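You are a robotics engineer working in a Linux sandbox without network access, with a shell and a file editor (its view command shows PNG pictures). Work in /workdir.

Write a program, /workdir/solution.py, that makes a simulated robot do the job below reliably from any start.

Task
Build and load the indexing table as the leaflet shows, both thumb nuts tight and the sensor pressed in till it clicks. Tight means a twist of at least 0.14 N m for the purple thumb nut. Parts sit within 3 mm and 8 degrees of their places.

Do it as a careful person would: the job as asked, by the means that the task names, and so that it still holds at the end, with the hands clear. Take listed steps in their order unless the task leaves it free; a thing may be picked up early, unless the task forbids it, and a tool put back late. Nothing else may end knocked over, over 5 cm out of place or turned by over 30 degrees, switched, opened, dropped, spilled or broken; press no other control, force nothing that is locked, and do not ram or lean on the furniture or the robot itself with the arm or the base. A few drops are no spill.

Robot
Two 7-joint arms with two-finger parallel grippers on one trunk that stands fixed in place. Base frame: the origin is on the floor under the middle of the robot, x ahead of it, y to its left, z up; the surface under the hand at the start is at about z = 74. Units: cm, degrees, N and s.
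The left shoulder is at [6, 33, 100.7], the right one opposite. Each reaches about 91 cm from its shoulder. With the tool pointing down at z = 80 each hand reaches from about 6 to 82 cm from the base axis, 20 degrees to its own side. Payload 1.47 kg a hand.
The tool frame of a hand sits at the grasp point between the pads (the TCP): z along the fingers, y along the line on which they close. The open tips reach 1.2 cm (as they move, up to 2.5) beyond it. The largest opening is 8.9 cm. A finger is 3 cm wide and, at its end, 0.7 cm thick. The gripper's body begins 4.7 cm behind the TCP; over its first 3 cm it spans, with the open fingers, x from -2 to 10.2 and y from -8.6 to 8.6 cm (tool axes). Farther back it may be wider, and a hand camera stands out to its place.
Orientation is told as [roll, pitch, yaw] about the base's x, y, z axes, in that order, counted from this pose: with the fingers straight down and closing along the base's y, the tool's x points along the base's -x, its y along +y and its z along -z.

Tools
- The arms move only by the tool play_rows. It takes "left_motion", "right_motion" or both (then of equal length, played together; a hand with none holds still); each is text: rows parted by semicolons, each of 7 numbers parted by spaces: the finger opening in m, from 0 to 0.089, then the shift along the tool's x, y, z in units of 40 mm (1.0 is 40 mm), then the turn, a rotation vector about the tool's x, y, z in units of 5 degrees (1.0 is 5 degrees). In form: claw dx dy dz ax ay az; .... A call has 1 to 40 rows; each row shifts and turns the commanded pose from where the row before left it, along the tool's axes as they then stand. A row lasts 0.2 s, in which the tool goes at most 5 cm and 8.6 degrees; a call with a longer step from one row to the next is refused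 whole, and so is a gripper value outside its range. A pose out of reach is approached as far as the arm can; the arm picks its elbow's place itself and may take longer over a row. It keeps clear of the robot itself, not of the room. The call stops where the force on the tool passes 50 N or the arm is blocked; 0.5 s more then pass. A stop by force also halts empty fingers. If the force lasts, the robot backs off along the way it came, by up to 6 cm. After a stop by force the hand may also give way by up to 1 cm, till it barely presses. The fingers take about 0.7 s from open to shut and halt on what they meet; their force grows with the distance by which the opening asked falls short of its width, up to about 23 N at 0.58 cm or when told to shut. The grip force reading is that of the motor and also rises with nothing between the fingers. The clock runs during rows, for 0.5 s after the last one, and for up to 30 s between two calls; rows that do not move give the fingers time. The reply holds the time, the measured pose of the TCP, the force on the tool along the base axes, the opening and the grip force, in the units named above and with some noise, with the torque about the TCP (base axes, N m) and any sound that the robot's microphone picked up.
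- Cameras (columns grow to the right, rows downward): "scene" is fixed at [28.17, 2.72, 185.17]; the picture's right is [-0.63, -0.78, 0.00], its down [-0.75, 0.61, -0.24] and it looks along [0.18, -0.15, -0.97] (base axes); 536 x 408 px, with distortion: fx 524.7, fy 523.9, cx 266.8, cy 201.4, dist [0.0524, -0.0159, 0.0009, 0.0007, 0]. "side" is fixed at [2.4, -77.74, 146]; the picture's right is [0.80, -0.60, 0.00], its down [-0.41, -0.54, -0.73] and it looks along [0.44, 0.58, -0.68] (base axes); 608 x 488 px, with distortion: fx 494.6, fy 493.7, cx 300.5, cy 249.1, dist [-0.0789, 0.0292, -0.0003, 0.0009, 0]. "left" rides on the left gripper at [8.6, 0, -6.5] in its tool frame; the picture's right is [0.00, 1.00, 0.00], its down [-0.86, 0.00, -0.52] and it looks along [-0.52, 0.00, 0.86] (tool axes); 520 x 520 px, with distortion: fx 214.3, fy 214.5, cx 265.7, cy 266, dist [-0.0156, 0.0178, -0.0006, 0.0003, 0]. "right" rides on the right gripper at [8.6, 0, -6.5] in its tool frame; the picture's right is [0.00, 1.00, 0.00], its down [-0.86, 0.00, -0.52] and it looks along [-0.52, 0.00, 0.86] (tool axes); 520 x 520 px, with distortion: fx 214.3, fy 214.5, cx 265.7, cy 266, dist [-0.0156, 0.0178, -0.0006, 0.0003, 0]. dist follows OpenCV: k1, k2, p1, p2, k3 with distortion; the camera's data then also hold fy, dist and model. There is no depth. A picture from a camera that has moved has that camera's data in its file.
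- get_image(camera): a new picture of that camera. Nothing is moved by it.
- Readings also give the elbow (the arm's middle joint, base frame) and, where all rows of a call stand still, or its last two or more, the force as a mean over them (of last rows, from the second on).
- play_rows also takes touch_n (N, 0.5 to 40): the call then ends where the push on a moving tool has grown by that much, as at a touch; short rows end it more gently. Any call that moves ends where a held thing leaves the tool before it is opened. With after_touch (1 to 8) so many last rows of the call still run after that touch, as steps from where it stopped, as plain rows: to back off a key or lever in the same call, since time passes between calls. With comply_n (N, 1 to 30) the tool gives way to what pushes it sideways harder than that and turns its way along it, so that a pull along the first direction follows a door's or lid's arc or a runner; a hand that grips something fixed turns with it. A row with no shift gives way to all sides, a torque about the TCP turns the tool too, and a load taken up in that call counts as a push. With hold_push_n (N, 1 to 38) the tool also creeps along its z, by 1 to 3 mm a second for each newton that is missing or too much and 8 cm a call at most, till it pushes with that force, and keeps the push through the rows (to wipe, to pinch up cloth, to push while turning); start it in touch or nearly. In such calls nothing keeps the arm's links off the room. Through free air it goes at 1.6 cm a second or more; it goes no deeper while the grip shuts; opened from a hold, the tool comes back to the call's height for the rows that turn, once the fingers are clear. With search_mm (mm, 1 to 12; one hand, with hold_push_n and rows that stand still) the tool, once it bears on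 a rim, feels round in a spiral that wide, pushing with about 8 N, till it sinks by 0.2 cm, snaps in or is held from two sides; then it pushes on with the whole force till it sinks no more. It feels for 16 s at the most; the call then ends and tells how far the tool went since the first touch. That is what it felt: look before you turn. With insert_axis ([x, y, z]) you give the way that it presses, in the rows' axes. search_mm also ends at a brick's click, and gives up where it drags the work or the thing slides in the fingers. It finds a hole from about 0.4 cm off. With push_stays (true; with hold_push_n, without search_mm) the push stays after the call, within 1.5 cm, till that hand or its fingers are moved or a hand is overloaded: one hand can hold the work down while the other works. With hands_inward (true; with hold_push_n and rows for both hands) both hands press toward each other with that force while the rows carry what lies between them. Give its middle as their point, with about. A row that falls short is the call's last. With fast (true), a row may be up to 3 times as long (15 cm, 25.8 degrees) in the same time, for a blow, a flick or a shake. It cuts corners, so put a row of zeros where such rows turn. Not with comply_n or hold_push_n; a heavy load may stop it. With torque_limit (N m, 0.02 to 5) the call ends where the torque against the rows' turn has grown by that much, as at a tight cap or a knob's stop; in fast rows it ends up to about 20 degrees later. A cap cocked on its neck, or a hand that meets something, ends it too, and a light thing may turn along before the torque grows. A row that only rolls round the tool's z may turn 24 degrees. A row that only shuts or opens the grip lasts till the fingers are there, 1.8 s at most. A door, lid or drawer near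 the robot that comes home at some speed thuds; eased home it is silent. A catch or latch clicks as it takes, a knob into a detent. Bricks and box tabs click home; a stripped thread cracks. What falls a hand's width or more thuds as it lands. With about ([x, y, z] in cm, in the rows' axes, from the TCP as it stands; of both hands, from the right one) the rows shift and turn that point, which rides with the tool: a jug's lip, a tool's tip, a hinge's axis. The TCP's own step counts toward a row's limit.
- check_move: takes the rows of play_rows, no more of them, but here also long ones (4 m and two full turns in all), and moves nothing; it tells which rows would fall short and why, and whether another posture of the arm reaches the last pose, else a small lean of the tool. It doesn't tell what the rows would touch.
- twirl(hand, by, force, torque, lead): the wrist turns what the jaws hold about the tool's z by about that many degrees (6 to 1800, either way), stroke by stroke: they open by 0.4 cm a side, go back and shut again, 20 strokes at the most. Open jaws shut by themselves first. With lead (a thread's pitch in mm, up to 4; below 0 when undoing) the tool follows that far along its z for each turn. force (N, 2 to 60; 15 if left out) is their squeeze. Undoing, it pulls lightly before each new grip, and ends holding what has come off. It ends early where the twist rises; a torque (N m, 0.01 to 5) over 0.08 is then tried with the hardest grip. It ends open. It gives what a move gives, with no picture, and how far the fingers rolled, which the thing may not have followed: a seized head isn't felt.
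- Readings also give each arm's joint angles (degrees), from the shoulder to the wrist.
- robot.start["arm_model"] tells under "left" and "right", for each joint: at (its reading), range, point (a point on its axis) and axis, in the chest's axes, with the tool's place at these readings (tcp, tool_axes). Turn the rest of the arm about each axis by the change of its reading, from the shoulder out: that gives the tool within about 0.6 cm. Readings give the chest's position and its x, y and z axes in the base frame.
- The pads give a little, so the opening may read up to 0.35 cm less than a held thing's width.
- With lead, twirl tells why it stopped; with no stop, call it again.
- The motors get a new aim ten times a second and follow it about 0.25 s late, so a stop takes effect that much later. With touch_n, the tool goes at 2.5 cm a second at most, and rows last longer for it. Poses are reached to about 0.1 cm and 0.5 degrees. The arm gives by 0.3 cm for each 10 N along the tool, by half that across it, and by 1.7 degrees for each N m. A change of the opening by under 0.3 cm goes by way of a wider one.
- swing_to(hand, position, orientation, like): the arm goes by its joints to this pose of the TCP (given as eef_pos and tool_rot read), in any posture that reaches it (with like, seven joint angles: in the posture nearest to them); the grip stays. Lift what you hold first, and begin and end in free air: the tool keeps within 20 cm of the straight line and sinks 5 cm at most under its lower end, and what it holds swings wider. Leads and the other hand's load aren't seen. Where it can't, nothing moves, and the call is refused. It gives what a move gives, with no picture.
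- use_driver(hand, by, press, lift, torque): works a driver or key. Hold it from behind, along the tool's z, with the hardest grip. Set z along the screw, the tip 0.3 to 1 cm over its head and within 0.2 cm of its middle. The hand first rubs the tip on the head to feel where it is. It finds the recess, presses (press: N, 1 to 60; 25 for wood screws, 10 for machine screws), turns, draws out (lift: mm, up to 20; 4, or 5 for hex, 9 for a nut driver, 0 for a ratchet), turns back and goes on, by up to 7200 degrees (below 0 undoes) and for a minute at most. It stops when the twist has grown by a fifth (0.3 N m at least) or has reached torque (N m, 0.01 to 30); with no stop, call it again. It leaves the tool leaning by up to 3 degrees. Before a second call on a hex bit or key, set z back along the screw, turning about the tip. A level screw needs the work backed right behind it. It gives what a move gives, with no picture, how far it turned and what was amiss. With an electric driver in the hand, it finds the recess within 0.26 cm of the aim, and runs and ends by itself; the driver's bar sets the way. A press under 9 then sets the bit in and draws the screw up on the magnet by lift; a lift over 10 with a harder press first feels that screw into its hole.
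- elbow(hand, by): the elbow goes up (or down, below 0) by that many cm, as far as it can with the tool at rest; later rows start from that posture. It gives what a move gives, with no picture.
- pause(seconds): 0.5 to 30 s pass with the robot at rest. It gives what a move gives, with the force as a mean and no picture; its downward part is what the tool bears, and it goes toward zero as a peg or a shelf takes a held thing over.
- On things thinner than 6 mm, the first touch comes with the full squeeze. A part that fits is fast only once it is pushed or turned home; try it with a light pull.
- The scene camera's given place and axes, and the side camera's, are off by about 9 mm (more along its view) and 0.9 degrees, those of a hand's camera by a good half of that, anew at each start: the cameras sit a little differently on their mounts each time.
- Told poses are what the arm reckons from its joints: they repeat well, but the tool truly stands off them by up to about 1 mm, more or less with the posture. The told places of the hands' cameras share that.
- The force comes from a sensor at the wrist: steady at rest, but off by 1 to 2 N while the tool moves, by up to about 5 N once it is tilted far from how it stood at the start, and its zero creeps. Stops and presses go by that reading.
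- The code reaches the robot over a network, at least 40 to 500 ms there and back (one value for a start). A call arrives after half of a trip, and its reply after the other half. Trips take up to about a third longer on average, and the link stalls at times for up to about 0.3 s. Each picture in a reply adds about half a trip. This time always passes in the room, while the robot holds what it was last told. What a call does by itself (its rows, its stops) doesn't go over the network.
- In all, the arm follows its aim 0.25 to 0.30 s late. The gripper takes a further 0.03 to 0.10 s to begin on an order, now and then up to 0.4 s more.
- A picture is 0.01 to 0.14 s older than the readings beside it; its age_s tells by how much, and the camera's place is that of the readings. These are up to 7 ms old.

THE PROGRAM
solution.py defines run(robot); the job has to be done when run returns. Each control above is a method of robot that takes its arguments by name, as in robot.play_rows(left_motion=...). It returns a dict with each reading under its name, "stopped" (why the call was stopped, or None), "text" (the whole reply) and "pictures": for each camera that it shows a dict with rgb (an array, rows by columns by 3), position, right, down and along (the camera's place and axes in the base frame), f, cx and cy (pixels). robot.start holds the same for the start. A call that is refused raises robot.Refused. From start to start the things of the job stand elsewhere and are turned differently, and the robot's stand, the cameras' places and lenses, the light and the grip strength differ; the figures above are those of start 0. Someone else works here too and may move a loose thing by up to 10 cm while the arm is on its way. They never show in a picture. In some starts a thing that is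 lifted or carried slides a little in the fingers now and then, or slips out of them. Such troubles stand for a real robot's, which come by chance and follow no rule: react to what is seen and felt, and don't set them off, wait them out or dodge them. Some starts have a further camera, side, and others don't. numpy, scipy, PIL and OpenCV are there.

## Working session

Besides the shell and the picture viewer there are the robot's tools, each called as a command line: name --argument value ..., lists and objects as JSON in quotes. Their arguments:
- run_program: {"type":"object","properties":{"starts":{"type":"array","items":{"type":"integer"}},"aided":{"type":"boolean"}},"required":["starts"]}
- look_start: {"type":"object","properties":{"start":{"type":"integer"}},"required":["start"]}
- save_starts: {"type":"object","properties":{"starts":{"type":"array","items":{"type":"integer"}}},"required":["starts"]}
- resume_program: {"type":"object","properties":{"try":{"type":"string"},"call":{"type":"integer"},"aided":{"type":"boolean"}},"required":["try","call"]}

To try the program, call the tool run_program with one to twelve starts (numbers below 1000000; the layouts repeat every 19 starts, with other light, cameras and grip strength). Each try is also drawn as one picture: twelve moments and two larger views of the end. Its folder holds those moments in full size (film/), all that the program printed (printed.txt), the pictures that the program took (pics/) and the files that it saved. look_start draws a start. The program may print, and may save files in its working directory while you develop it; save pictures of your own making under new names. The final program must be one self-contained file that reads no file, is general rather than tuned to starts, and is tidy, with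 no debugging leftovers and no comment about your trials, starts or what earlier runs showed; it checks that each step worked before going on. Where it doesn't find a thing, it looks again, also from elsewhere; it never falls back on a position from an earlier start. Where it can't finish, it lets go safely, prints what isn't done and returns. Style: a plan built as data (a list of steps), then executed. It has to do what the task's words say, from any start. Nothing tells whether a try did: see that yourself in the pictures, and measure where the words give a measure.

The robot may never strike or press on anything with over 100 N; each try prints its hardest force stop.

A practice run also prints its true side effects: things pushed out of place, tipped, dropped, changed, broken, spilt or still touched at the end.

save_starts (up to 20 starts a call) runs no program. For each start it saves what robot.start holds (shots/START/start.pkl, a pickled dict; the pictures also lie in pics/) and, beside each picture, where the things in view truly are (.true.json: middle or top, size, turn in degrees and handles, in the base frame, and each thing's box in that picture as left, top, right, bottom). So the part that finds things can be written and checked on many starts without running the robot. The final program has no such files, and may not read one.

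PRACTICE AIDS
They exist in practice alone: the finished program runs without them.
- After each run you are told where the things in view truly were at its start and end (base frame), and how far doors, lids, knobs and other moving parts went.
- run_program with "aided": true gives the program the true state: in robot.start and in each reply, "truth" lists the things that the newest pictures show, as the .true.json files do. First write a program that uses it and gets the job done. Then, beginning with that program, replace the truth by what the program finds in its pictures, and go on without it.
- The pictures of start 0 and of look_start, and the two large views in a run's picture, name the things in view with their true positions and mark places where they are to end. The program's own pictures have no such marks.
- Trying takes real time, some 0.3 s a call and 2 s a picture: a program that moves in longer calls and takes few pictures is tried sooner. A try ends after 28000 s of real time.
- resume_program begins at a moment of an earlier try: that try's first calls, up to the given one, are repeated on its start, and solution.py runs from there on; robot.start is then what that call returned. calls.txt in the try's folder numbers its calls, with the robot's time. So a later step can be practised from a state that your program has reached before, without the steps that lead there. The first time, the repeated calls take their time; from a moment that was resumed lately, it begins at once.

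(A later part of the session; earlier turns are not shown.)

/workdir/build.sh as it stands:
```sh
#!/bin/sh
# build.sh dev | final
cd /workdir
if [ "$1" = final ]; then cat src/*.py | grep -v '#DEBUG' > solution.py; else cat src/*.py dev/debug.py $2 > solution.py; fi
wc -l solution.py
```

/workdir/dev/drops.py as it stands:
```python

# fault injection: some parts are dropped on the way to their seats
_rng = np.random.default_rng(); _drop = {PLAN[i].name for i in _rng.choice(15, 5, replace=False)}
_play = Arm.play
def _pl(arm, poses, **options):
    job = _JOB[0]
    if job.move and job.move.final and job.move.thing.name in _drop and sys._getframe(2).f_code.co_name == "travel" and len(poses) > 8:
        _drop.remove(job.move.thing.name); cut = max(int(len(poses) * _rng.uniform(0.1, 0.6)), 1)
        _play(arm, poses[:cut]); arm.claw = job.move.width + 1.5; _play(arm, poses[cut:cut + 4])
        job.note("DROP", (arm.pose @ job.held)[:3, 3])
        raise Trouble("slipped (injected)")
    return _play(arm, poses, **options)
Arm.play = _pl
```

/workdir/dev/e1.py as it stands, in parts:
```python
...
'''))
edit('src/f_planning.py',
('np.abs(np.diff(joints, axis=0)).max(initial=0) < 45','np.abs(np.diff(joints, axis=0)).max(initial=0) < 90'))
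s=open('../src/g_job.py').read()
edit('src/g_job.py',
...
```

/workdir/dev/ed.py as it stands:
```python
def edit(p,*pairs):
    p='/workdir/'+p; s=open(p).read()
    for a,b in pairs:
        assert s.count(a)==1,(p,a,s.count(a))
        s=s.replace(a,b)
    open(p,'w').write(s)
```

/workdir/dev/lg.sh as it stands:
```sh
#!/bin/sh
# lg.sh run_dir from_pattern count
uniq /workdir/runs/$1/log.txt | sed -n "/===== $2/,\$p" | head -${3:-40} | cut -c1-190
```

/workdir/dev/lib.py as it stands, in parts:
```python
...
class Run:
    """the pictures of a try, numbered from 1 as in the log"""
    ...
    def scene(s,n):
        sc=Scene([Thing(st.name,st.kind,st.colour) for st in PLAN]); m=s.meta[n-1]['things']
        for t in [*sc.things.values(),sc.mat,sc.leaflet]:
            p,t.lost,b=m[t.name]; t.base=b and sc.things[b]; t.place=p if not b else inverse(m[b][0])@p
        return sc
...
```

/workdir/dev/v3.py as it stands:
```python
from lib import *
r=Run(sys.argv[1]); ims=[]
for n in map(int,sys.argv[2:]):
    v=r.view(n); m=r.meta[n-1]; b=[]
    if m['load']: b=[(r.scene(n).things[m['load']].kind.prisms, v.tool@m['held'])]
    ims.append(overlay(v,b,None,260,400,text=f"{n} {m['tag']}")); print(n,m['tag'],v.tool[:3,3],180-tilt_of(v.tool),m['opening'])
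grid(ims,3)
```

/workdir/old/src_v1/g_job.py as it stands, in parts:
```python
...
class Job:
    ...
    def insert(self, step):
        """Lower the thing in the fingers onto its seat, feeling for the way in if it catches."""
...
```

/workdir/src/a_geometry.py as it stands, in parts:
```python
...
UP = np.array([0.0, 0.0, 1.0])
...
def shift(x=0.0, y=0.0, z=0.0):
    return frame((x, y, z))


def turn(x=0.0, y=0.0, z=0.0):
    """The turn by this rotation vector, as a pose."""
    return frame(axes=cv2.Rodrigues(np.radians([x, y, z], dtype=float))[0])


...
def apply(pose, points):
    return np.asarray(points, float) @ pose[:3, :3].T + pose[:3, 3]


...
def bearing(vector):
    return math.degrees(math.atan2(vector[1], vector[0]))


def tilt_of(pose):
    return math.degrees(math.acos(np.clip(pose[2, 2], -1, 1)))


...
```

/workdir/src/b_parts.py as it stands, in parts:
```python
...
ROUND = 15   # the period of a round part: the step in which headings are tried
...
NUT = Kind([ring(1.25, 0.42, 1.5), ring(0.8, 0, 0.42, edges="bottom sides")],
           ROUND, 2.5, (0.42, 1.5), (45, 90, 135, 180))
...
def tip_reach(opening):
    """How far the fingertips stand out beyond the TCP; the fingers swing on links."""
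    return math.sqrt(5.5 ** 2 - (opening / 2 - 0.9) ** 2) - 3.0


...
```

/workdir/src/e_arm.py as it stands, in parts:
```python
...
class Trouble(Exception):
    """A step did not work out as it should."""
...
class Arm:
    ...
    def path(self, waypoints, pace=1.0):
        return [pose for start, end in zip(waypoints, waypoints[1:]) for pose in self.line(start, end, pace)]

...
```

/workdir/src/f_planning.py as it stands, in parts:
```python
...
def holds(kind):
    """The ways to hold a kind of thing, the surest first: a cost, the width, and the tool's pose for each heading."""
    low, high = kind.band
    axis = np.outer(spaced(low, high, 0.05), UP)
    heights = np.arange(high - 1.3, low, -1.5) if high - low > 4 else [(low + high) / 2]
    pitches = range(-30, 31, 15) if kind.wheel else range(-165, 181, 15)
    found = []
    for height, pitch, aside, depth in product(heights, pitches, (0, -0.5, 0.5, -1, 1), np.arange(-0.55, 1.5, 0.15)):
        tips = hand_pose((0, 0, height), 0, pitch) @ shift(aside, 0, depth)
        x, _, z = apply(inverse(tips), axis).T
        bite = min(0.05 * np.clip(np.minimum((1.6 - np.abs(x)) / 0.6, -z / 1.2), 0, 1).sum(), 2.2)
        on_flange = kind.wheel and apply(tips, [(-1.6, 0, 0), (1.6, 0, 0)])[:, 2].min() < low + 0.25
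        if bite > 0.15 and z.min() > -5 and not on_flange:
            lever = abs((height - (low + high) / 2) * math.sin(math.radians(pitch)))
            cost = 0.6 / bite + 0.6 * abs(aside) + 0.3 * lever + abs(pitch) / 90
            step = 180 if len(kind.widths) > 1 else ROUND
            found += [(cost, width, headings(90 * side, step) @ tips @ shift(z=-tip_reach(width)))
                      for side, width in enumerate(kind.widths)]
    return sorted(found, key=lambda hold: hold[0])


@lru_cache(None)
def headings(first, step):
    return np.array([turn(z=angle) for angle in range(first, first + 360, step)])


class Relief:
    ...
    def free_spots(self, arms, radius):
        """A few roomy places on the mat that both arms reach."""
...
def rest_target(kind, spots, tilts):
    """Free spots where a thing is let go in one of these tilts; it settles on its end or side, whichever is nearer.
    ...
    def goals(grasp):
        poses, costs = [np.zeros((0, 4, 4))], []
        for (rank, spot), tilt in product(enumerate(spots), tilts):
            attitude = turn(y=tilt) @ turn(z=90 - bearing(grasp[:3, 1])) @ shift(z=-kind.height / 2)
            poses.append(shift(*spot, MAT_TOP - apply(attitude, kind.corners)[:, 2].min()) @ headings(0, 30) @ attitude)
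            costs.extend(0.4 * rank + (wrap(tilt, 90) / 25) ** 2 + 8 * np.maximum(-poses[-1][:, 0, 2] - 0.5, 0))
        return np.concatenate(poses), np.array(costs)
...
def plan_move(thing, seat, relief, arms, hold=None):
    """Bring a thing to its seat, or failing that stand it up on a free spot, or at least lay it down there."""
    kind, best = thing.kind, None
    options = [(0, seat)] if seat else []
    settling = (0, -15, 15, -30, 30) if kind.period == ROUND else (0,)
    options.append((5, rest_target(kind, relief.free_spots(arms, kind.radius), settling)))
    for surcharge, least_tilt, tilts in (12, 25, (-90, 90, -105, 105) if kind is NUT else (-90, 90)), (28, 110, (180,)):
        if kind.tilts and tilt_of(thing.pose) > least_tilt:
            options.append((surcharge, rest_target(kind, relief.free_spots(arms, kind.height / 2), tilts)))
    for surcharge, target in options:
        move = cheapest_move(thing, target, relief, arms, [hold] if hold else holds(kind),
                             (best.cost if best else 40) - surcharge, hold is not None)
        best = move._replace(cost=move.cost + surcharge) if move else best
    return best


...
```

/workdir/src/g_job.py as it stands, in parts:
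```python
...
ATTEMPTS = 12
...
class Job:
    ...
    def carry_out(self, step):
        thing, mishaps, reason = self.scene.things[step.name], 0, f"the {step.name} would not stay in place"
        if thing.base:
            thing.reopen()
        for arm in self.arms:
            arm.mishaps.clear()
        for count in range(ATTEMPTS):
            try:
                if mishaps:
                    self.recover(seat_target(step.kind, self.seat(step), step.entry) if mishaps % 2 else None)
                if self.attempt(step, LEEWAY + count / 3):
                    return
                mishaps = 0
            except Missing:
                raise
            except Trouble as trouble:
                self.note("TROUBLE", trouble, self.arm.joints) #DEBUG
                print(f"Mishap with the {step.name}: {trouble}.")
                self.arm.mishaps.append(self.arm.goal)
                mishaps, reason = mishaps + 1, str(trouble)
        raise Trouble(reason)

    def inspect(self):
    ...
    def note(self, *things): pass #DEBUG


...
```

```bash
cd /workdir; python - <<'EOF'
import sys; sys.path.insert(0,'dev')
from ed import edit
edit('src/g_job.py',
('''        thing, mishaps, reason = self.scene.things[step.name], 0, f"the {step.name} would not stay in place"
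''','''        thing, mishaps = self.scene.things[step.name], 0
'''),
('''                mishaps, reason = mishaps + 1, str(trouble)
        raise Trouble(reason)
''','''                mishaps += 1
        raise Trouble(f"the {step.name} is not in place after {ATTEMPTS} attempts")
'''))
EOF
cd dev; export OMP_NUM_THREADS=1 OPENBLAS_NUM_THREADS=1; python p1.py 11 480 > /tmp/o1.txt 2>&1 & python p1.py 12 480 > /tmp/o2.txt 2>&1; wait; cat /tmp/o1.txt /tmp/o2.txt | cut -c1-220
```

```text
23 nut on the tall spindle [43.74  3.05 76.94] tilt 180 on plate [-9.53 -3.47] leaflet [ 1.81 23.08] bush on the tall spindle 7.9 [] NO MOVE
53 nut on the short spindle [48.18  2.22 77.65] tilt 90 on plate [-7.92  5.7 ] leaflet [-2.18 11.31] sensor 7.5 [] NO MOVE
43 nut on the tall spindle [58.58  1.26 75.25] tilt 90 on plate [ 0.09 -9.6 ] leaflet [-8.4   3.66] spindle plate 9.6 [] NO MOVE
36 red slug [41.17 10.16 77.88] tilt 90 on plate [-8.78 -5.47] leaflet [13.3  24.14] cup by the sensor 7.4 [] NO MOVE
52 bush on the tall spindle [ 53.9  -21.65  77.5 ] tilt 90 on plate [8.35 1.68] leaflet [-14.39  16.22] spindle plate 8.7 [] NO MOVE
36 red slug [ 42.6  -10.14  77.88] tilt 90 on plate [11.52 -4.21] leaflet [-7.04 24.65] drive wheel 6.9 [] NO MOVE
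43 cup by the drive wheel [59.62 10.19 75.85] tilt 90 on plate [  8.75 -11.78] leaflet [0.53 2.94] bush on the short spindle 12.2 [] NO MOVE
52 nut on the tall spindle [ 47.46 -24.65  77.65] tilt 90 on plate [11.31 -4.78] leaflet [-17.06  22.1 ] bush on the short spindle 7.1 [] NO MOVE
44 bush on the tall spindle [ 39.59 -17.26  77.5 ] tilt 90 on plate [ 1.12 -2.88] leaflet [-4.42 22.33] spindle plate 3.5 [] NO MOVE
21 nut on the short spindle [41.01 -8.25 77.65] tilt 90 on plate [-7.98 -6.22] leaflet [ 2.42 24.2 ] yellow slug 6.4 [] NO MOVE
21 nut on the short spindle [ 41.37 -25.44  77.65] tilt 90 on plate [ 9.21 -5.93] leaflet [-14.77  24.12] bush on the short spindle 6.7 [] NO MOVE
48 cup by the sensor [47.32  2.09 78.25] tilt 90 on plate [-9.29 -5.46] leaflet [ 3.55 23.87] star wheel 8.8 [] NO MOVE
48 cup by the sensor [ 66.97 -10.52  75.4 ] tilt 180 on plate [ 3.29 14.2 ] leaflet [-7.63  4.44] sensor 9.8 [] NO MOVE
67 [ 0 19 33 13  2]
49 sensor [55.52  9.14 75.47] tilt 90 on plate [-13.94  13.13] leaflet [15.32  8.27] cup at the back 16.1 [] NO MOVE
33 sensor [65.97 -1.57 75.05] tilt 90 on plate [-11.54  13.9 ] leaflet [5.04 3.72] cup at the back 15.2 [] NO MOVE
23 yellow slug [ 41.01 -12.81  77.88] tilt 90 on plate [ 6.38 -6.26] leaflet [-14.25  24.56] drive wheel 6.3 [] NO MOVE
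53 nut on the short spindle [46.18  3.46 77.65] tilt 90 on plate [-9.18  3.71] leaflet [-1.06 13.13] bush on the tall spindle 7.7 [] NO MOVE
36 nut on the short spindle [41.57 12.36 77.65] tilt 90 on plate [-11.01  -5.07] leaflet [15.45 23.5 ] bush on the tall spindle 10.0 ['l16/15>15', 'l14/0>0', 'l14/0>0', 'l14/0>0', 'l14/0>0'] ENDLESS
33 sensor [66.32 -5.2  75.05] tilt 90 on plate [-7.91 14.2 ] leaflet [1.41 3.58] cup at the back 13.6 [] NO MOVE
52 [ 0 13 24 13  1  1]
```

```bash
cd /workdir; python - <<'EOF'
import sys; sys.path.insert(0,'dev')
from ed import edit
edit('src/f_planning.py',
('''                      for side, width in enumerate(kind.widths)]
''','''                      for side, width in enumerate(kind.widths)]
    if kind.period == ROUND:   # lying on its side, it can also be held by its two ends
        for side, aside, depth in product((90, -90), (0, -0.9, 0.9), (0, 0.4, 0.8)):
            tool = shift(z=kind.height / 2) @ turn(x=side) @ shift(aside, 0, depth - tip_reach(kind.height))
            found.append((3 + abs(aside) - depth, kind.height, headings(0, ROUND) @ tool))
'''),
('''        poses, costs = [np.zeros((0, 4, 4))], []
''','''        poses, costs = [np.zeros((0, 4, 4))], []
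        across = grasp[:3, 1 if abs(grasp[2, 1]) < 0.7 else 0]
'''),
("turn(z=90 - bearing(grasp[:3, 1]))","turn(z=90 - bearing(across))"),
('''    for surcharge, least_tilt, tilts in (12, 25, (-90, 90, -105, 105) if kind is NUT else (-90, 90)), (28, 110, (180,)):
        if kind.tilts and tilt_of(thing.pose) > least_tilt:
            options.append((surcharge, rest_target(kind, relief.free_spots(arms, kind.height / 2), tilts)))
''','''    lying = (-90, 90, -105, 105) if kind is NUT else (-90, 90)
    for surcharge, least_tilt, tilts in (12, 25, lying), (28, 110, (180,)):
        if kind.tilts and tilt_of(thing.pose) > least_tilt:
            spots, centre = relief.free_spots(arms, kind.height / 2), apply(thing.pose, kind.height / 2 * UP)
            there_already = any(np.linalg.norm(spot - centre[:2]) < 2 for spot in spots)
            options.append((surcharge + 8 * there_already, rest_target(kind, spots, tilts)))
'''))
EOF
cd dev; export OMP_NUM_THREADS=1 OPENBLAS_NUM_THREADS=1; python p1.py 11 510 > /tmp/o1.txt 2>&1 & python p1.py 12 510 > /tmp/o2.txt 2>&1; wait; cat /tmp/o1.txt /tmp/o2.txt | cut -c1-220
```

```text
23 nut on the tall spindle [43.74  3.05 76.94] tilt 180 on plate [-9.53 -3.47] leaflet [ 1.81 23.08] bush on the tall spindle 7.9 [] NO MOVE
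53 nut on the short spindle [48.18  2.22 77.65] tilt 90 on plate [-7.92  5.7 ] leaflet [-2.18 11.31] sensor 7.5 [] NO MOVE
43 nut on the tall spindle [58.58  1.26 75.25] tilt 90 on plate [ 0.09 -9.6 ] leaflet [-8.4   3.66] spindle plate 9.6 [] NO MOVE
43 cup by the drive wheel [59.62 10.19 75.85] tilt 90 on plate [  8.75 -11.78] leaflet [0.53 2.94] bush on the short spindle 12.2 [] NO MOVE
44 bush on the tall spindle [ 39.59 -17.26  77.5 ] tilt 90 on plate [ 1.12 -2.88] leaflet [-4.42 22.33] spindle plate 3.5 [] NO MOVE
48 cup by the sensor [ 66.97 -10.52  75.4 ] tilt 180 on plate [ 3.29 14.2 ] leaflet [-7.63  4.44] sensor 9.8 [] NO MOVE
67 [ 0 12 33 20  2]
49 sensor [55.52  9.14 75.47] tilt 90 on plate [-13.94  13.13] leaflet [15.32  8.27] cup at the back 16.1 [] NO MOVE
33 sensor [65.97 -1.57 75.05] tilt 90 on plate [-11.54  13.9 ] leaflet [5.04 3.72] cup at the back 15.2 [] NO MOVE
23 yellow slug [ 41.01 -12.81  77.88] tilt 90 on plate [ 6.38 -6.26] leaflet [-14.25  24.56] drive wheel 6.3 [] NO MOVE
53 nut on the short spindle [46.18  3.46 77.65] tilt 90 on plate [-9.18  3.71] leaflet [-1.06 13.13] bush on the tall spindle 7.7 [] NO MOVE
33 sensor [66.32 -5.2  75.05] tilt 90 on plate [-7.91 14.2 ] leaflet [1.41 3.58] cup at the back 13.6 [] NO MOVE
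33 bush on the tall spindle [ 66.32 -10.75  75.1 ] tilt 90 on plate [-2.36 14.09] leaflet [-4.14  3.85] nut on the short spindle 3.4 [] NO MOVE
59 [ 0 15 27 17]
```

```bash
cd /workdir; cat dev/drops.py > /tmp/extra.py; cat >> /tmp/extra.py <<'EOF'
# the first move of a lying cylinder uses the hold by its ends
_pm, _holds, _done = plan_move, holds, set()
def plan_move(thing, seat, relief, arms, hold=None):
    global holds
    if not hold and thing.kind.period == ROUND and 80 < tilt_of(thing.pose) < 100 and thing.name not in _done:
        _done.add(thing.name); holds = lambda k: [h for h in _holds(k) if h[1] == k.height]
        m = _pm(thing, seat, relief, arms); holds = _holds
        _JOB[0].note("ENDS", bool(m))
        if m: return m
    return _pm(thing, seat, relief, arms, hold)
EOF
./build.sh dev /tmp/extra.py
```

```text
1900 solution.py
```

run_program --starts '[58,59,60,63,64,68]' --aided true

```text
start 58: the program ran to its end; ended at 2075 s after 648 calls; force stops 0; side effects: ix table was dropped, not set down; ix driver was dropped, not set down; ix sensor was dropped, not set down; picture: runs/026_start58/film.png
truly, at the start (base frame, cm): spindle plate middle [42.5, -10.5, 80.2], turned -92.0 degrees; brass bush middle [53.8, 1.0, 76.0], turned -152.0 degrees; brass bush middle [25.9, -16.6, 76.0], turned 30.0 degrees; orange drive wheel middle [49.6, 15.2, 77.4], turned 171.0 degrees; white star wheel middle [29.3, 23.6, 77.3], turned 54.0 degrees; round table plate middle [53.9, -44.7, 76.5], turned -104.0 degrees; blue nest cup middle [30.9, -9.4, 76.3], turned 176.0 degrees; blue nest cup middle [24.1, -51.8, 75.6], turned 170.0 degrees; blue nest cup middle [41.2, -27.3, 76.3], turned -81.0 degrees; blue nest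 cup middle [28.2, -28.3, 76.3], turned -154.0 degrees; red test slug middle [47.6, -28.1, 76.4], turned 121.0 degrees; black test slug middle [34.1, -54.4, 75.2], turned 6.0 degrees; yellow test slug middle [22.3, -41.3, 76.4], turned -12.0 degrees; purple thumb nut middle [32.1, 4.6, 75.9], turned 165.0 degrees; purple thumb nut middle [31.1, -14.9, 75.9], turned 37.0 degrees; green-headed sensor middle [26.1, -33.8, 79.8], turned -127.0 degrees
truly, at the end (base frame, cm): spindle plate middle [42.5, -10.5, 80.2], turned -92.0 degrees; brass bush middle [42.3, -16.6, 77.2], turned -68.0 degrees; brass bush middle [42.5, -8.1, 77.2], turned -117.0 degrees; orange drive wheel middle [42.3, -17.6, 80.2], turned -92.0 degrees; white star wheel middle [42.6, -8.1, 80.1], turned 88.0 degrees; round table plate middle [42.6, -8.0, 82.7], turned 87.0 degrees; blue nest cup middle [42.8, -3.9, 82.6], turned 159.0 degrees; blue nest cup middle [42.4, -12.2, 82.6], turned -10.0 degrees; blue nest cup middle [46.8, -8.2, 82.6], turned 7.0 degrees; blue nest cup middle [38.4, -7.9, 82.6], turned 141.0 degrees; red test slug middle [42.8, -3.9, 83.8], turned -35.0 degrees; black test slug middle [38.5, -7.9, 83.8], turned 7.0 degrees; yellow test slug middle [46.7, -8.2, 83.8], turned -148.0 degrees; purple thumb nut middle [42.6, -8.1, 84.8], turned 154.0 degrees; purple thumb nut middle [42.3, -16.6, 83.3], turned 133.0 degrees; green-headed sensor middle [42.9, 0.6, 81.0], turned -91.0 degrees
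Mishap with the drive wheel: slipped (injected).
Mishap with the star wheel: slipped (injected).
Mishap with the table plate: slipped (injected).
Mishap with the table plate: a part slipped out of the fingers.
Mishap with the cup by the sensor: the cup by the sensor has moved.
Mishap with the black slug: slipped (injected).
Mishap with the sensor: slipped (injected).
Mishap with the sensor: a part slipped out of the fingers.
The indexing table is built and loaded.
208 pictures 2075 s

start 59: the program ran to its end; ended at 2021 s after 657 calls; force stops 0; side effects: none; picture: runs/026_start59/film.png
truly, at the start (base frame, cm): spindle plate middle [47.3, -16.4, 80.2], turned -90.0 degrees; brass bush middle [61.6, -24.4, 74.8], turned 55.0 degrees; brass bush middle [62.0, -4.3, 74.8], turned 102.0 degrees; orange drive wheel middle [51.7, 11.3, 77.4], turned 91.0 degrees; white star wheel middle [35.5, 20.5, 77.3], turned -147.0 degrees; round table plate middle [56.3, -52.8, 76.5], turned 140.0 degrees; blue nest cup middle [46.5, -39.4, 76.3], turned 101.0 degrees; blue nest cup middle [58.4, -30.7, 76.3], turned 164.0 degrees; blue nest cup middle [40.6, -52.0, 76.3], turned -147.0 degrees; blue nest cup middle [39.0, -40.4, 76.3], turned -77.0 degrees; red test slug middle [29.4, -42.6, 76.4], turned 103.0 degrees; black test slug middle [40.3, -58.9, 75.2], turned -51.0 degrees; yellow test slug middle [35.1, -6.5, 76.4], turned 132.0 degrees; purple thumb nut middle [31.6, -12.8, 75.9], turned -77.0 degrees; purple thumb nut middle [28.2, -18.5, 75.9], turned -80.0 degrees; green-headed sensor middle [57.1, -40.7, 79.8], turned -171.0 degrees
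truly, at the end (base frame, cm): spindle plate middle [47.3, -16.4, 80.2], turned -90.0 degrees; brass bush middle [47.3, -14.0, 77.2], turned -158.0 degrees; brass bush middle [47.3, -22.5, 77.2], turned -58.0 degrees; orange drive wheel middle [47.3, -23.6, 80.2], turned -89.0 degrees; white star wheel middle [47.3, -14.0, 80.1], turned 90.0 degrees; round table plate middle [47.3, -14.0, 82.7], turned 1.0 degrees; blue nest cup middle [51.5, -14.0, 82.6], turned 1.0 degrees; blue nest cup middle [43.1, -14.1, 82.6], turned 36.0 degrees; blue nest cup middle [47.3, -9.8, 82.6], turned 75.0 degrees; blue nest cup middle [47.5, -18.2, 82.6], turned 77.0 degrees; red test slug middle [47.3, -9.8, 83.8], turned -114.0 degrees; black test slug middle [43.1, -14.1, 83.8], turned 42.0 degrees; yellow test slug middle [51.6, -14.0, 83.8], turned 54.0 degrees; purple thumb nut middle [47.3, -14.0, 84.8], turned -60.0 degrees; purple thumb nut middle [47.3, -22.5, 83.3], turned 72.0 degrees; green-headed sensor middle [47.4, -5.3, 81.0], turned -90.0 degrees
Mishap with the drive wheel: slipped (injected).
Mishap with the star wheel: slipped (injected).
Mishap with the nut on the short spindle: a part slipped out of the fingers.
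Mishap with the nut on the short spindle: slipped (injected).
Mishap with the red slug: slipped (injected).
Mishap with the black slug: slipped (injected).
The indexing table is built and loaded.
201 pictures 2093 s

start 60: the program ran to its end; ended at 860 s after 271 calls; force stops 0; side effects: none; picture: runs/026_start60/film.png
truly, at the start (base frame, cm): spindle plate middle [62.3, -6.4, 80.2], turned -90.0 degrees; brass bush middle [68.5, 15.6, 76.0], turned -32.0 degrees; brass bush middle [64.7, 19.8, 76.0], turned 126.0 degrees; orange drive wheel middle [72.9, 27.9, 77.4], turned 82.0 degrees; white star wheel middle [56.0, 21.8, 77.3], turned 168.0 degrees; round table plate middle [69.6, -36.3, 76.5], turned 50.0 degrees; blue nest cup middle [56.6, -31.7, 76.3], turned 93.0 degrees; blue nest cup middle [76.3, -11.4, 75.1], turned 3.0 degrees; blue nest cup middle [46.6, -48.3, 75.3], turned 80.0 degrees; blue nest cup middle [45.2, -21.4, 76.3], turned -46.0 degrees; red test slug middle [57.9, -48.8, 75.2], turned 80.0 degrees; black test slug middle [44.8, -15.6, 76.4], turned -103.0 degrees; yellow test slug middle [50.4, -10.2, 76.4], turned 118.0 degrees; purple thumb nut middle [77.1, 2.5, 74.7], turned -61.0 degrees; purple thumb nut middle [51.5, 11.2, 75.9], turned -121.0 degrees; green-headed sensor middle [74.2, -18.4, 79.8], turned -55.0 degrees
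truly, at the end (base frame, cm): spindle plate middle [62.3, -6.4, 80.2], turned -90.0 degrees; brass bush middle [62.3, -12.5, 77.2], turned -84.0 degrees; brass bush middle [62.3, -4.0, 77.2], turned 97.0 degrees; orange drive wheel middle [62.1, -13.4, 80.2], turned -99.0 degrees; white star wheel middle [62.3, -3.9, 80.1], turned -91.0 degrees; round table plate middle [65.6, -18.5, 80.0], turned 20.0 degrees; blue nest cup middle [56.6, -31.7, 76.3], turned 93.0 degrees; blue nest cup middle [76.3, -11.4, 75.1], turned 3.0 degrees; blue nest cup middle [46.6, -48.4, 75.3], turned 80.0 degrees; blue nest cup middle [45.2, -21.4, 76.3], turned -46.0 degrees; red test slug middle [57.9, -48.8, 75.2], turned 80.0 degrees; black test slug middle [44.8, -15.6, 76.4], turned -103.0 degrees; yellow test slug middle [50.4, -10.2, 76.4], turned 118.0 degrees; purple thumb nut middle [77.1, 2.5, 74.7], turned -61.0 degrees; purple thumb nut middle [51.5, 11.2, 75.9], turned -121.0 degrees; green-headed sensor middle [74.2, -18.4, 79.8], turned -55.0 degrees
Mishap with the drive wheel: a part slipped out of the fingers.
Mishap with the drive wheel: slipped (injected).
Mishap with the table plate: slipped (injected).
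Stopped: the table plate was not found. Not done: table plate, nut on the tall spindle, nut on the short spindle, cup by the sensor, cup at the back, cup by the label, cup by the drive wheel, red slug, black slug, yellow slug, sensor.
94 pictures 983 s

start 63: the program ran to its end; ended at 1689 s after 534 calls; force stops 0; side effects: ix cup0 on the floor; picture: runs/026_start63/film.png
truly, at the start (base frame, cm): spindle plate middle [42.5, -16.1, 80.2], turned -90.0 degrees; brass bush middle [53.8, -4.3, 76.0], turned -147.0 degrees; brass bush middle [54.4, -28.1, 76.0], turned -9.0 degrees; orange drive wheel middle [56.8, 15.1, 77.0], turned 85.0 degrees; white star wheel middle [32.2, 20.7, 77.3], turned -78.0 degrees; round table plate middle [44.3, -43.5, 76.5], turned -154.0 degrees; blue nest cup middle [26.4, -20.4, 76.3], turned -83.0 degrees; blue nest cup middle [33.9, -55.7, 76.3], turned 122.0 degrees; blue nest cup middle [30.2, -30.1, 76.3], turned 120.0 degrees; blue nest cup middle [26.7, -58.9, 75.1], turned 61.0 degrees; red test slug middle [29.5, -48.0, 76.4], turned 73.0 degrees; black test slug middle [23.3, -40.8, 76.4], turned -18.0 degrees; yellow test slug middle [30.8, 3.4, 76.4], turned -13.0 degrees; purple thumb nut middle [56.0, -17.2, 75.3], turned 74.0 degrees; purple thumb nut middle [31.6, -13.6, 75.9], turned -174.0 degrees; green-headed sensor middle [31.8, -19.6, 79.8], turned -177.0 degrees
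truly, at the end (base frame, cm): spindle plate middle [42.5, -16.1, 80.2], turned -90.0 degrees; brass bush middle [42.4, -13.7, 77.2], turned 135.0 degrees; brass bush middle [42.5, -22.2, 77.2], turned -157.0 degrees; orange drive wheel middle [42.5, -23.2, 80.2], turned -91.0 degrees; white star wheel middle [42.5, -13.7, 80.1], turned 91.0 degrees; round table plate middle [42.5, -13.7, 82.7], turned -178.0 degrees; blue nest cup middle [24.6, -14.0, 1.1], turned 144.0 degrees; blue nest cup middle [42.4, -9.5, 82.6], turned -151.0 degrees; blue nest cup middle [46.7, -13.6, 82.6], turned 166.0 degrees; blue nest cup middle [38.3, -13.9, 82.6], turned -32.0 degrees; red test slug middle [29.5, -48.0, 76.4], turned 73.0 degrees; black test slug middle [23.3, -40.8, 76.4], turned -18.0 degrees; yellow test slug middle [30.8, 3.4, 76.4], turned -13.0 degrees; purple thumb nut middle [42.5, -22.2, 83.3], turned -150.0 degrees; purple thumb nut middle [42.5, -13.7, 84.8], turned -165.0 degrees; green-headed sensor middle [31.8, -19.6, 79.8], turned -177.0 degrees
Mishap with the bush on the tall spindle: slipped (injected).
Mishap with the drive wheel: slipped (injected).
Mishap with the star wheel: the star wheel does not go home.
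Mishap with the table plate: slipped (injected).
Mishap with the cup by the drive wheel: slipped (injected).
Stopped: the cup by the drive wheel was not found. Not done: cup by the drive wheel, red slug, black slug, yellow slug, sensor.
171 pictures 1748 s

start 64: the program ran to its end; ended at 2272 s after 740 calls; force stops 0; side effects: none; picture: runs/026_start64/film.png
truly, at the start (base frame, cm): spindle plate middle [52.3, -6.4, 80.2], turned -90.0 degrees; brass bush middle [65.7, -18.0, 75.0], turned 89.0 degrees; brass bush middle [67.2, 12.8, 74.8], turned 163.0 degrees; orange drive wheel middle [59.3, 29.3, 77.4], turned 69.0 degrees; white star wheel middle [38.4, 30.5, 77.3], turned -100.0 degrees; round table plate middle [64.2, -40.8, 76.5], turned -82.0 degrees; blue nest cup middle [39.0, 3.5, 76.3], turned -164.0 degrees; blue nest cup middle [43.1, -48.4, 75.4], turned 115.0 degrees; blue nest cup middle [43.6, -34.2, 76.3], turned -81.0 degrees; blue nest cup middle [36.6, -23.0, 76.3], turned -147.0 degrees; red test slug middle [37.7, -42.5, 76.4], turned 171.0 degrees; black test slug middle [51.6, -26.2, 76.4], turned -118.0 degrees; yellow test slug middle [33.5, -16.1, 76.4], turned -144.0 degrees; purple thumb nut middle [66.9, -1.2, 74.7], turned -83.0 degrees; purple thumb nut middle [66.1, 17.5, 74.7], turned -39.0 degrees; green-headed sensor middle [68.7, -23.5, 76.8], turned 93.0 degrees
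truly, at the end (base frame, cm): spindle plate middle [52.3, -6.4, 80.2], turned -90.0 degrees; brass bush middle [52.3, -4.0, 77.2], turned -168.0 degrees; brass bush middle [52.3, -12.5, 77.2], turned 1.0 degrees; orange drive wheel middle [52.3, -13.5, 80.2], turned -90.0 degrees; white star wheel middle [52.3, -3.9, 80.1], turned 90.0 degrees; round table plate middle [52.3, -3.9, 82.7], turned -89.0 degrees; blue nest cup middle [48.1, -4.0, 82.6], turned 141.0 degrees; blue nest cup middle [52.2, 0.2, 82.6], turned -84.0 degrees; blue nest cup middle [56.5, -3.9, 82.6], turned 21.0 degrees; blue nest cup middle [52.4, -8.2, 82.6], turned -11.0 degrees; red test slug middle [52.3, 0.3, 83.8], turned -108.0 degrees; black test slug middle [48.2, -4.0, 83.8], turned 128.0 degrees; yellow test slug middle [56.5, -4.0, 83.8], turned 41.0 degrees; purple thumb nut middle [52.3, -12.5, 83.3], turned 19.0 degrees; purple thumb nut middle [52.3, -4.0, 84.8], turned -92.0 degrees; green-headed sensor middle [52.4, 4.7, 81.0], turned -90.0 degrees
Mishap with the nut on the short spindle: slipped (injected).
Mishap with the cup by the sensor: slipped (injected).
Mishap with the cup by the label: slipped (injected).
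Mishap with the red slug: slipped (injected).
Mishap with the sensor: slipped (injected).
The indexing table is built and loaded.
221 pictures 2274 s

start 68: the program ran to its end; ended at 2396 s after 729 calls; force stops 0; side effects: none; picture: runs/026_start68/film.png
truly, at the start (base frame, cm): spindle plate middle [42.3, -4.8, 80.2], turned -89.0 degrees; brass bush middle [36.4, 16.4, 76.0], turned -128.0 degrees; brass bush middle [41.7, 17.5, 76.0], turned -125.0 degrees; orange drive wheel middle [48.2, 32.7, 77.4], turned 1.0 degrees; white star wheel middle [28.9, 26.6, 77.3], turned 95.0 degrees; round table plate middle [48.5, -34.6, 76.5], turned -65.0 degrees; blue nest cup middle [24.3, -16.2, 76.3], turned -123.0 degrees; blue nest cup middle [27.0, -30.6, 76.3], turned -141.0 degrees; blue nest cup middle [33.9, -47.1, 75.5], turned 94.0 degrees; blue nest cup middle [30.6, -9.0, 76.3], turned 119.0 degrees; red test slug middle [23.8, -23.6, 76.4], turned -10.0 degrees; black test slug middle [27.3, -48.4, 75.5], turned -173.0 degrees; yellow test slug middle [24.3, 6.3, 76.4], turned 19.0 degrees; purple thumb nut middle [29.9, 10.3, 75.9], turned -77.0 degrees; purple thumb nut middle [31.5, 1.6, 75.9], turned -20.0 degrees; green-headed sensor middle [59.3, -19.1, 75.6], turned 85.0 degrees
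truly, at the end (base frame, cm): spindle plate middle [42.3, -4.9, 80.2], turned -89.0 degrees; brass bush middle [42.3, -2.5, 77.2], turned 155.0 degrees; brass bush middle [42.4, -10.9, 77.2], turned 121.0 degrees; orange drive wheel middle [42.4, -12.0, 80.2], turned -89.0 degrees; white star wheel middle [42.3, -2.4, 80.1], turned 1.0 degrees; round table plate middle [42.3, -2.4, 82.7], turned -89.0 degrees; blue nest cup middle [42.4, -6.6, 82.6], turned 117.0 degrees; blue nest cup middle [38.1, -2.5, 82.6], turned -154.0 degrees; blue nest cup middle [42.2, 1.7, 82.6], turned 61.0 degrees; blue nest cup middle [46.5, -2.4, 82.6], turned 82.0 degrees; red test slug middle [42.2, 1.7, 83.8], turned 55.0 degrees; black test slug middle [38.2, -2.6, 83.8], turned 43.0 degrees; yellow test slug middle [46.5, -2.4, 83.8], turned 69.0 degrees; purple thumb nut middle [42.3, -2.5, 84.8], turned 149.0 degrees; purple thumb nut middle [42.4, -11.0, 83.3], turned -128.0 degrees; green-headed sensor middle [42.3, 6.2, 81.0], turned -89.0 degrees
Mishap with the bush on the short spindle: slipped (injected).
Mishap with the table plate: slipped (injected).
Mishap with the nut on the tall spindle: slipped (injected).
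Mishap with the cup by the sensor: slipped (injected).
Mishap with the cup by the sensor: a part slipped out of the fingers.
Mishap with the cup by the drive wheel: a part slipped out of the fingers.
Mishap with the sensor: a part slipped out of the fingers.
Mishap with the sensor: slipped (injected).
The indexing table is built and loaded.
224 pictures 2351 s
```

```bash
cd /workdir; for d in runs/026_*; do grep -h -A6 "ENDS" $d/log.txt | grep -v "last look" | cut -c1-140 | awk '/ENDS/{print;n=0;next} /move|gripped|TROUBLE|find/{if(n++<3)print}'; done | head -48; cd dev; OMP_NUM_THREADS=1 python - <<'EOF'
from lib import *
r=Run('026_start60'); print([i+1 for i,m in enumerate(r.meta) if m['step']=='table plate'][:9])
EOF
```

```text
[862 p83] ENDS True
[862 p83] move nut on the short spindle left RELAY 14.65 pitch 90 leans 1 0 gaps 0.9 0.9 lift -0.0 held [0.   0.75 1.7 ] 0.29
[880 p85] gripped 1.51 [-0.06 -0.04  0.13] [0.13 0.06 0.  ] 0.6
[920 p89] find nut on the short spindle [0.76] [32.56  2.36 76.54] 88.92 -91.44 0.58
[939 p97] ENDS False
[939 p97] move nut on the short spindle right RELAY 15.78 pitch 105 leans 15 15 gaps 0.6 0.9 lift -0.0 held [-1.93 -0.    1.44] 2.65
[956 p99] gripped 2.4 [-0.08 -0.03 -0.02] [ 0.06 -0.02  0.02] 0.45
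[992 p103] find nut on the short spindle [0.64] [35.19 11.53 76.4 ] 89.76 -59.08 0.51
[133 p17] ENDS False
[133 p17] move bush on the tall spindle right RELAY 15.08 pitch 105 leans 15 15 gaps 0.9 0.9 lift -0.0 held [-1.77 -0.    1.64] 3.56
[153 p19] gripped 2.21 [-0.02 -0.04 -0.05] [0.02 0.03 0.01] 0.76
[190 p23] find bush on the tall spindle [0.65] [37.36 13.11 76.23] 89.15 -60.22 0.55
[1660 p155] ENDS True
[1660 p155] move black slug right RELAY 17.05 pitch 90 leans 15 0 gaps 0.6 0.9 lift -0.0 held [-0.   -1.2   1.69] 0.4
[1683 p157] gripped 2.4 [ 0.05  0.03 -0.1 ] [ 0.1   0.   -0.03] 0.54
[1735 p161] find black slug [0.58, 0.58, -0.14, 0.07, -0.09, -0.13, -0.04] [38.64 16.48 76.77] 88.71 179.36 3.0
[60, 61, 62, 63, 64, 65, 66, 67, 68]
```

```bash
cd /workdir; dev/lg.sh 026_start60 "table plate" 14; cat dev/slips.py
```

```text
[594 p59] ===== table plate 768
[617 p62] find table plate [0.84] [ 69.69 -36.29  75.6 ] 0.0 50.36 0.15
[617 p62] move table plate right final 0.78 pitch 0 leans 0 0 gaps 0.9 0.9 lift -0.0 held [ 0.   -0.    3.51] 0.6
[628 p63] last look [-0.06  0.02  0.  ] 0.61 0.72
[635 p64] gripped 3.19 [ 0.05 -0.03  0.03] [-0.02  0.06 -0.  ] 0.42
[646 p64] DROP [62.84 -5.69 87.75]
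[646 p64] TROUBLE slipped (injected) [ 45.   37.3 -27.5  77.6  16.9  69.2 102.8]
[659 p67] find table plate [0.18, 0.18, 0.09, 0.13, 0.12, 0.25] NO 0.81
[682 p70] find table plate [0.13, 0.16, 0.1, 0.1, 0.16, 0.16] NO 1.1
[710 p73] find table plate [0.34, 0.23, 0.18, 0.23, 0.14, 0.59] [60.6   0.98 76.02] 12.28 16.88 0.87
[735 p76] find table plate [0.18, 0.16, 0.1, 0.25, 0.14, -1.21, 0.14] NO 1.08
[752 p79] find table plate [0.16, 0.31, 0.16, 0.21, 0.29, 0.34] NO 1.11
[778 p82] find table plate [0.12, 0.11, 0.2, 0.13, 0.2, -0.03] NO 0.96
[804 p85] find table plate [] NO 0.25
import glob,re,sys
for f in sorted(glob.glob(f'/workdir/runs/{sys.argv[1]}/log.txt')):
    L=open(f).read().splitlines(); step=None; last=None
    for i,l in enumerate(L):
        m=re.search(r'===== (.*) \d+$',l)
        if m: step=m[1]
        if step and f'find {step} ' in l: last=l
        if 'TROUBLE' in l and ('slipped' in l or 'swung' in l):
            nxt=next((x for x in L[i:] if f'find {step} ' in x and 'NO' not in x),'')
            g=[x for x in L[:i] if 'gripped' in x][-1]; t=lambda x:int(x[1:].split()[0])
            cut=lambda x:' '.join(x.split('] [')[-1].split()[:-2])
            print(f[14:25],step,'|',l.split('TROUBLE')[1][:22],'after',t(l)-t(g),'s |',cut(last),'->',cut(nxt),'|',L[i-1].split('] ',1)[1][:24])
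```

```bash
cd /workdir/dev; python slips.py '0[12]*' | grep -v inject | cut -c1-175
```

```text
017_start20 black slug |  a part slipped out of after 5 s | 34.05 -54.43 75.2 ] 0.0 -> 38.81 -59.93 75.2 ] 0.0 | gripped 2.92 [ 0.02 -0.0
017_start31 bush on the short spindle |  a part slipped out of after 9 s | 36.82 -8.09 76. ] 0.0 -> 42.14 -12.71 77.2 ] 0.0 | gripped 2.2 [-0.09  0.05
017_start31 star wheel |  a part slipped out of after 3 s | 36.81 26.01 76.3 ] 0.0 -> 36.61 26.11 76.3 ] 0.0 | gripped 3.16 [-0.02  0.0
017_start31 red slug |  a part slipped out of after 7 s | 40.86 -54.19 75.2 ] 0.0 -> 42.35 -44.08 76.4 ] 0.0 | gripped 3.0 [-0.04  0.02
018_start27 cup at the back |  a part slipped out of after 3 s | 47.46 -43.27 76.1 ] 0.0 -> 47.52 -43.2 76.1 ] 0.0 | gripped 3.71 [-0.06  0.0
018_start48 bush on the tall spindle |  a part slipped out of after 10 s | 43.02 8.24 76. ] 0.0 -> 49.81 0.02 77.2 ] 0.0 | gripped 2.16 [-0.05  0.1
018_start48 cup by the drive wheel |  a part slipped out of after 4 s | 54.18 -26.37 76.1 ] 0.0 -> 54.22 -26.37 76.1 ] 0.0 | gripped 3.68 [ 0.02  0.0
018_start48 red slug |  a part slipped out of after 11 s | 35.69 -49.62 75.2 ] 0.0 -> 40.9 -34.4 76.4] 0.0 | gripped 2.93 [ 0.03  0.0
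019_start37 sensor |  the sensor has swung  after 15 s | 32.88 -37.39 83. ] 0.0 -> 30.97 14.01 76.28] 90.14 |   table plate -0.63 0.5
019_start46 table plate |  a part slipped out of after 7 s | 65.41 -38.25 75.54] 9.58 -> 65.35 -38.13 75.55] 9.58 | gripped 3.08 [-0.03  0.0
019_start46 cup by the drive wheel |  a part slipped out of after 9 s | 46.27 -24.98 76.19] 0.55 -> 46.27 -24.94 76.1 ] 0.0 | gripped 3.67 [ 0.    0.0
019_start46 red slug |  a part slipped out of after 4 s | 34.75 -31.56 76.4 ] 0.0 -> 34.66 -31.54 76.4 ] 0.0 | gripped 2.95 [-0.01  0.0
019_start52 table plate |  a part slipped out of after 7 s | 64.79 -45.03 75.55] 11.44 -> 64.64 -45.17 75.55] 11.64 | gripped 3.2 [-0.06  0.05
019_start53 bush on the short spindle |  a part slipped out of after 4 s | 36.91 18.09 76. ] 0.0 -> 39.03 17.04 76.29] 89.74 | gripped 2.16 [-0.09 -0.1
020_start58 drive wheel |  a part slipped out of after 8 s | 50.54 14.94 75.5 ] 0.0 -> 50.84 14.77 75.5 ] 0.0 | gripped 2.81 [ 0.01 -0.0
020_start58 red slug |  a part slipped out of after 4 s | 47.59 -28.13 76.4 ] 0.0 -> 47.67 -28.13 76.4 ] 0.0 | gripped 2.97 [ 0.02 -0.0
020_start59 table plate |  a part slipped out of after 5 s | 56.29 -52.78 75.6 ] 0.0 -> 56.11 -52.83 75.6 ] 0.0 | gripped 3.2 [-0.   -0.09
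020_start59 black slug |  a part slipped out of after 10 s | 40.3 -58.87 75.2 ] 0.0 -> 41.35 -44.21 76.4 ] 0.0 | gripped 2.95 [-0.07 -0.0
020_start59 sensor |  a part slipped out of after 2 s | 57.06 -40.59 83. ] 0.0 -> 57.1 -40.54 83. ] 0.0 | gripped 3.01 [-0.06  0.0
020_start60 cup by the drive wheel |  a part has swung in t after 19 s | 45.27 -21.37 76.1 ] 0.0 -> 47.88 -41.31 76.1 ] 0.0 |  swung [-0.02  0.96  0.4
020_start63 drive wheel |  a part slipped out of after 3 s | 66.45 12.59 74.3 ] 0.0 -> 66.23 13.57 74.3 ] 0.0 | gripped 2.81 [0.07 0.03 
020_start63 cup by the sensor |  a part slipped out of after 6 s | 33.93 -55.72 76.1 ] 0.0 -> 32.75 -60.26 74.9 ] 0.0 | gripped 3.67 [ 0.07 -0.0
020_start63 red slug |  a part slipped out of after 10 s | 29.44 -47.94 76.4 ] 0.0 -> 32.03 -40.54 76.4 ] 0.0 | gripped 2.97 [-0.05  0. 
020_start75 sensor |  a part has swung in t after 14 s | 32.82 -37.34 83. ] 0.0 -> 38.3 13.84 83. ] 0.0 |  swung [ 3.23 -0.53  0.3
020_start75 sensor |  a part has swung in t after 28 s | 32.82 -37.34 83. ] 0.0 -> 38.3 13.84 83. ] 0.0 |  swung [-1.47  0.79  0.3
020_start75 sensor |  a part has swung in t after 51 s | 32.82 -37.34 83. ] 0.0 -> 38.3 13.84 83. ] 0.0 |  swung [ 1.46 -0.05  0.5
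021_start65 bush on the short spindle |  a part slipped out of after 7 s | 67.01 -2.53 74.8 ] 0.0 -> 69.87 -8.76 74.8 ] 0.0 | gripped 2.11 [-0.04 -0.0
021_start67 bush on the tall spindle |  a part slipped out of after 19 s | 42.07 17.23 76. ] 0.0 -> 52.78 -4.72 77.2 ] 0.0 |  at [ 0.05 -0.03  9.83] 
021_start68 star wheel |  a part slipped out of after 4 s | 28.93 26.52 76.3 ] 0.0 -> 28.89 26.38 76.3 ] 0.0 | gripped 3.21 [ 0.01 -0.0
021_start68 red slug |  a part slipped out of after 11 s | 23.76 -23.65 76.4 ] 0.0 -> 31.94 -12.71 76.4 ] 0.0 | gripped 2.97 [0.03 0.02 
021_start70 sensor |  a part slipped out of after 4 s | 32.34 4.74 83.07] 0.0 -> 32.02 5.04 83.07] 0.0 | gripped 3.0 [ 0.02 -0.03
022_start65 cup at the back |  a part slipped out of after 12 s | 35.78 -48.17 75.42] 42.25 -> 42.04 -26.16 76.63] 178.04 | gripped 3.6 [ 0.01 -0.03
022_start65 cup by the drive wheel |  a part slipped out of after 11 s | 46.27 -25.03 76.1 ] 0.0 -> 45.65 -19.08 76.1 ] 0.0 | gripped 3.69 [-0.02 -0.0
022_start70 bush on the short spindle |  a part slipped out of after 5 s | 58.55 16.76 76. ] 0.0 -> 57.76 16.28 76. ] 0.0 | gripped 2.19 [0.08 0.   
022_start70 red slug |  a part slipped out of after 9 s | 54.5 -18.95 76.4 ] 0.0 -> 54.49 -19.01 76.4 ] 0.0 | gripped 2.97 [ 0.07 -0.0
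026_start58 table plate |  a part slipped out of after 3 s | 50.15 -34.17 76.99] 12.17 -> 50.18 -34.3 76.96] 11.9 | gripped 3.21 [-0.01  0. 
026_start58 sensor |  a part slipped out of after 3 s | 25.53 -9.74 76.79] 90.15 -> 25.94 -9.93 76.71] 90.36 | gripped 2.19 [-0.07  0.0
026_start59 nut on the short spindle |  a part slipped out of after 4 s | 28.14 -18.5 76.16] 0.0 -> 27.64 -16.08 76.59] 90.52 | gripped 2.45 [-0.01  0.0
026_start60 drive wheel |  a part slipped out of after 5 s | 72.81 26.96 75.5 ] 0.0 -> 72.92 27.03 75.5 ] 0.0 | gripped 2.79 [0.03 0.   
026_start68 cup by the sensor |  a part slipped out of after 10 s | 33.23 -36.47 76.62] 178.26 -> 42.5 -26.65 76.1 ] 0.0 | gripped 3.67 [-0.09 -0.0
026_start68 cup by the drive wheel |  a part slipped out of after 3 s | 24.27 -16.26 76.1 ] 0.0 -> 24.06 -16.2 76.1 ] 0.0 | gripped 3.65 [-0.01 -0.0
026_start68 sensor |  a part slipped out of after 11 s | 40.51 19.12 76.74] 90.35 -> 24.81 12.24 76.18] 92.88 | gripped 2.19 [ 0.01 -0.0
```

```bash
cd /workdir/dev; OMP_NUM_THREADS=1 python v3.py 026_start60 65 66 67
```

```text
65 look_at [ 63.27 -12.16  93.47] 0.0 8.83
66 look_at [51.84  1.04 93.54] 0.0 8.83
67 look_at [69.21 -5.3  93.5 ] 0.0 8.83
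```

View /tmp/a.png

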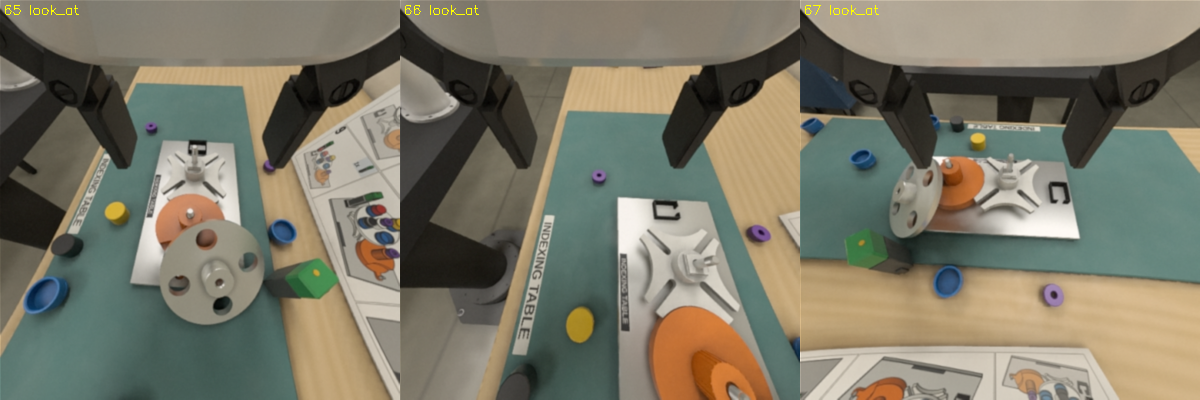

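```bash
cd /workdir; cp -r src old/src_v5; ./build.sh final; cp solution.py old/final_v5.py; awk 'length>120' solution.py; grep -n -i "debug\|note(\|open(\|pickle\|truth" solution.py; python -m pyflakes solution.py 2>&1 | head; python -c "import solution"; sed -n 1,30p solution.py
```

```text
1820 solution.py
644:    def reopen(self):
1754:            thing.reopen()
1760:            thing.reopen()
python3.13: No module named pyflakes
"""Build and load the indexing table.

The job is the list PLAN. For each step a hand's camera measures the part against a model of its shape,
a hold and an arm are chosen, and the part is lowered onto its seat by touch and then checked by sight.
"""
import math
from collections import namedtuple
from functools import cached_property, lru_cache
from itertools import chain, islice, product

import cv2
import numpy as np
from scipy.spatial.transform import Rotation

# ---------------------------------------------------------------- geometry (cm, degrees)

UP = np.array([0.0, 0.0, 1.0])


def frame(position=(0, 0, 0), axes=np.eye(3)):
    pose = np.eye(4)
    pose[:3, :3] = axes
    pose[:3, 3] = position
    return pose


def shift(x=0.0, y=0.0, z=0.0):
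    return frame((x, y, z))
```

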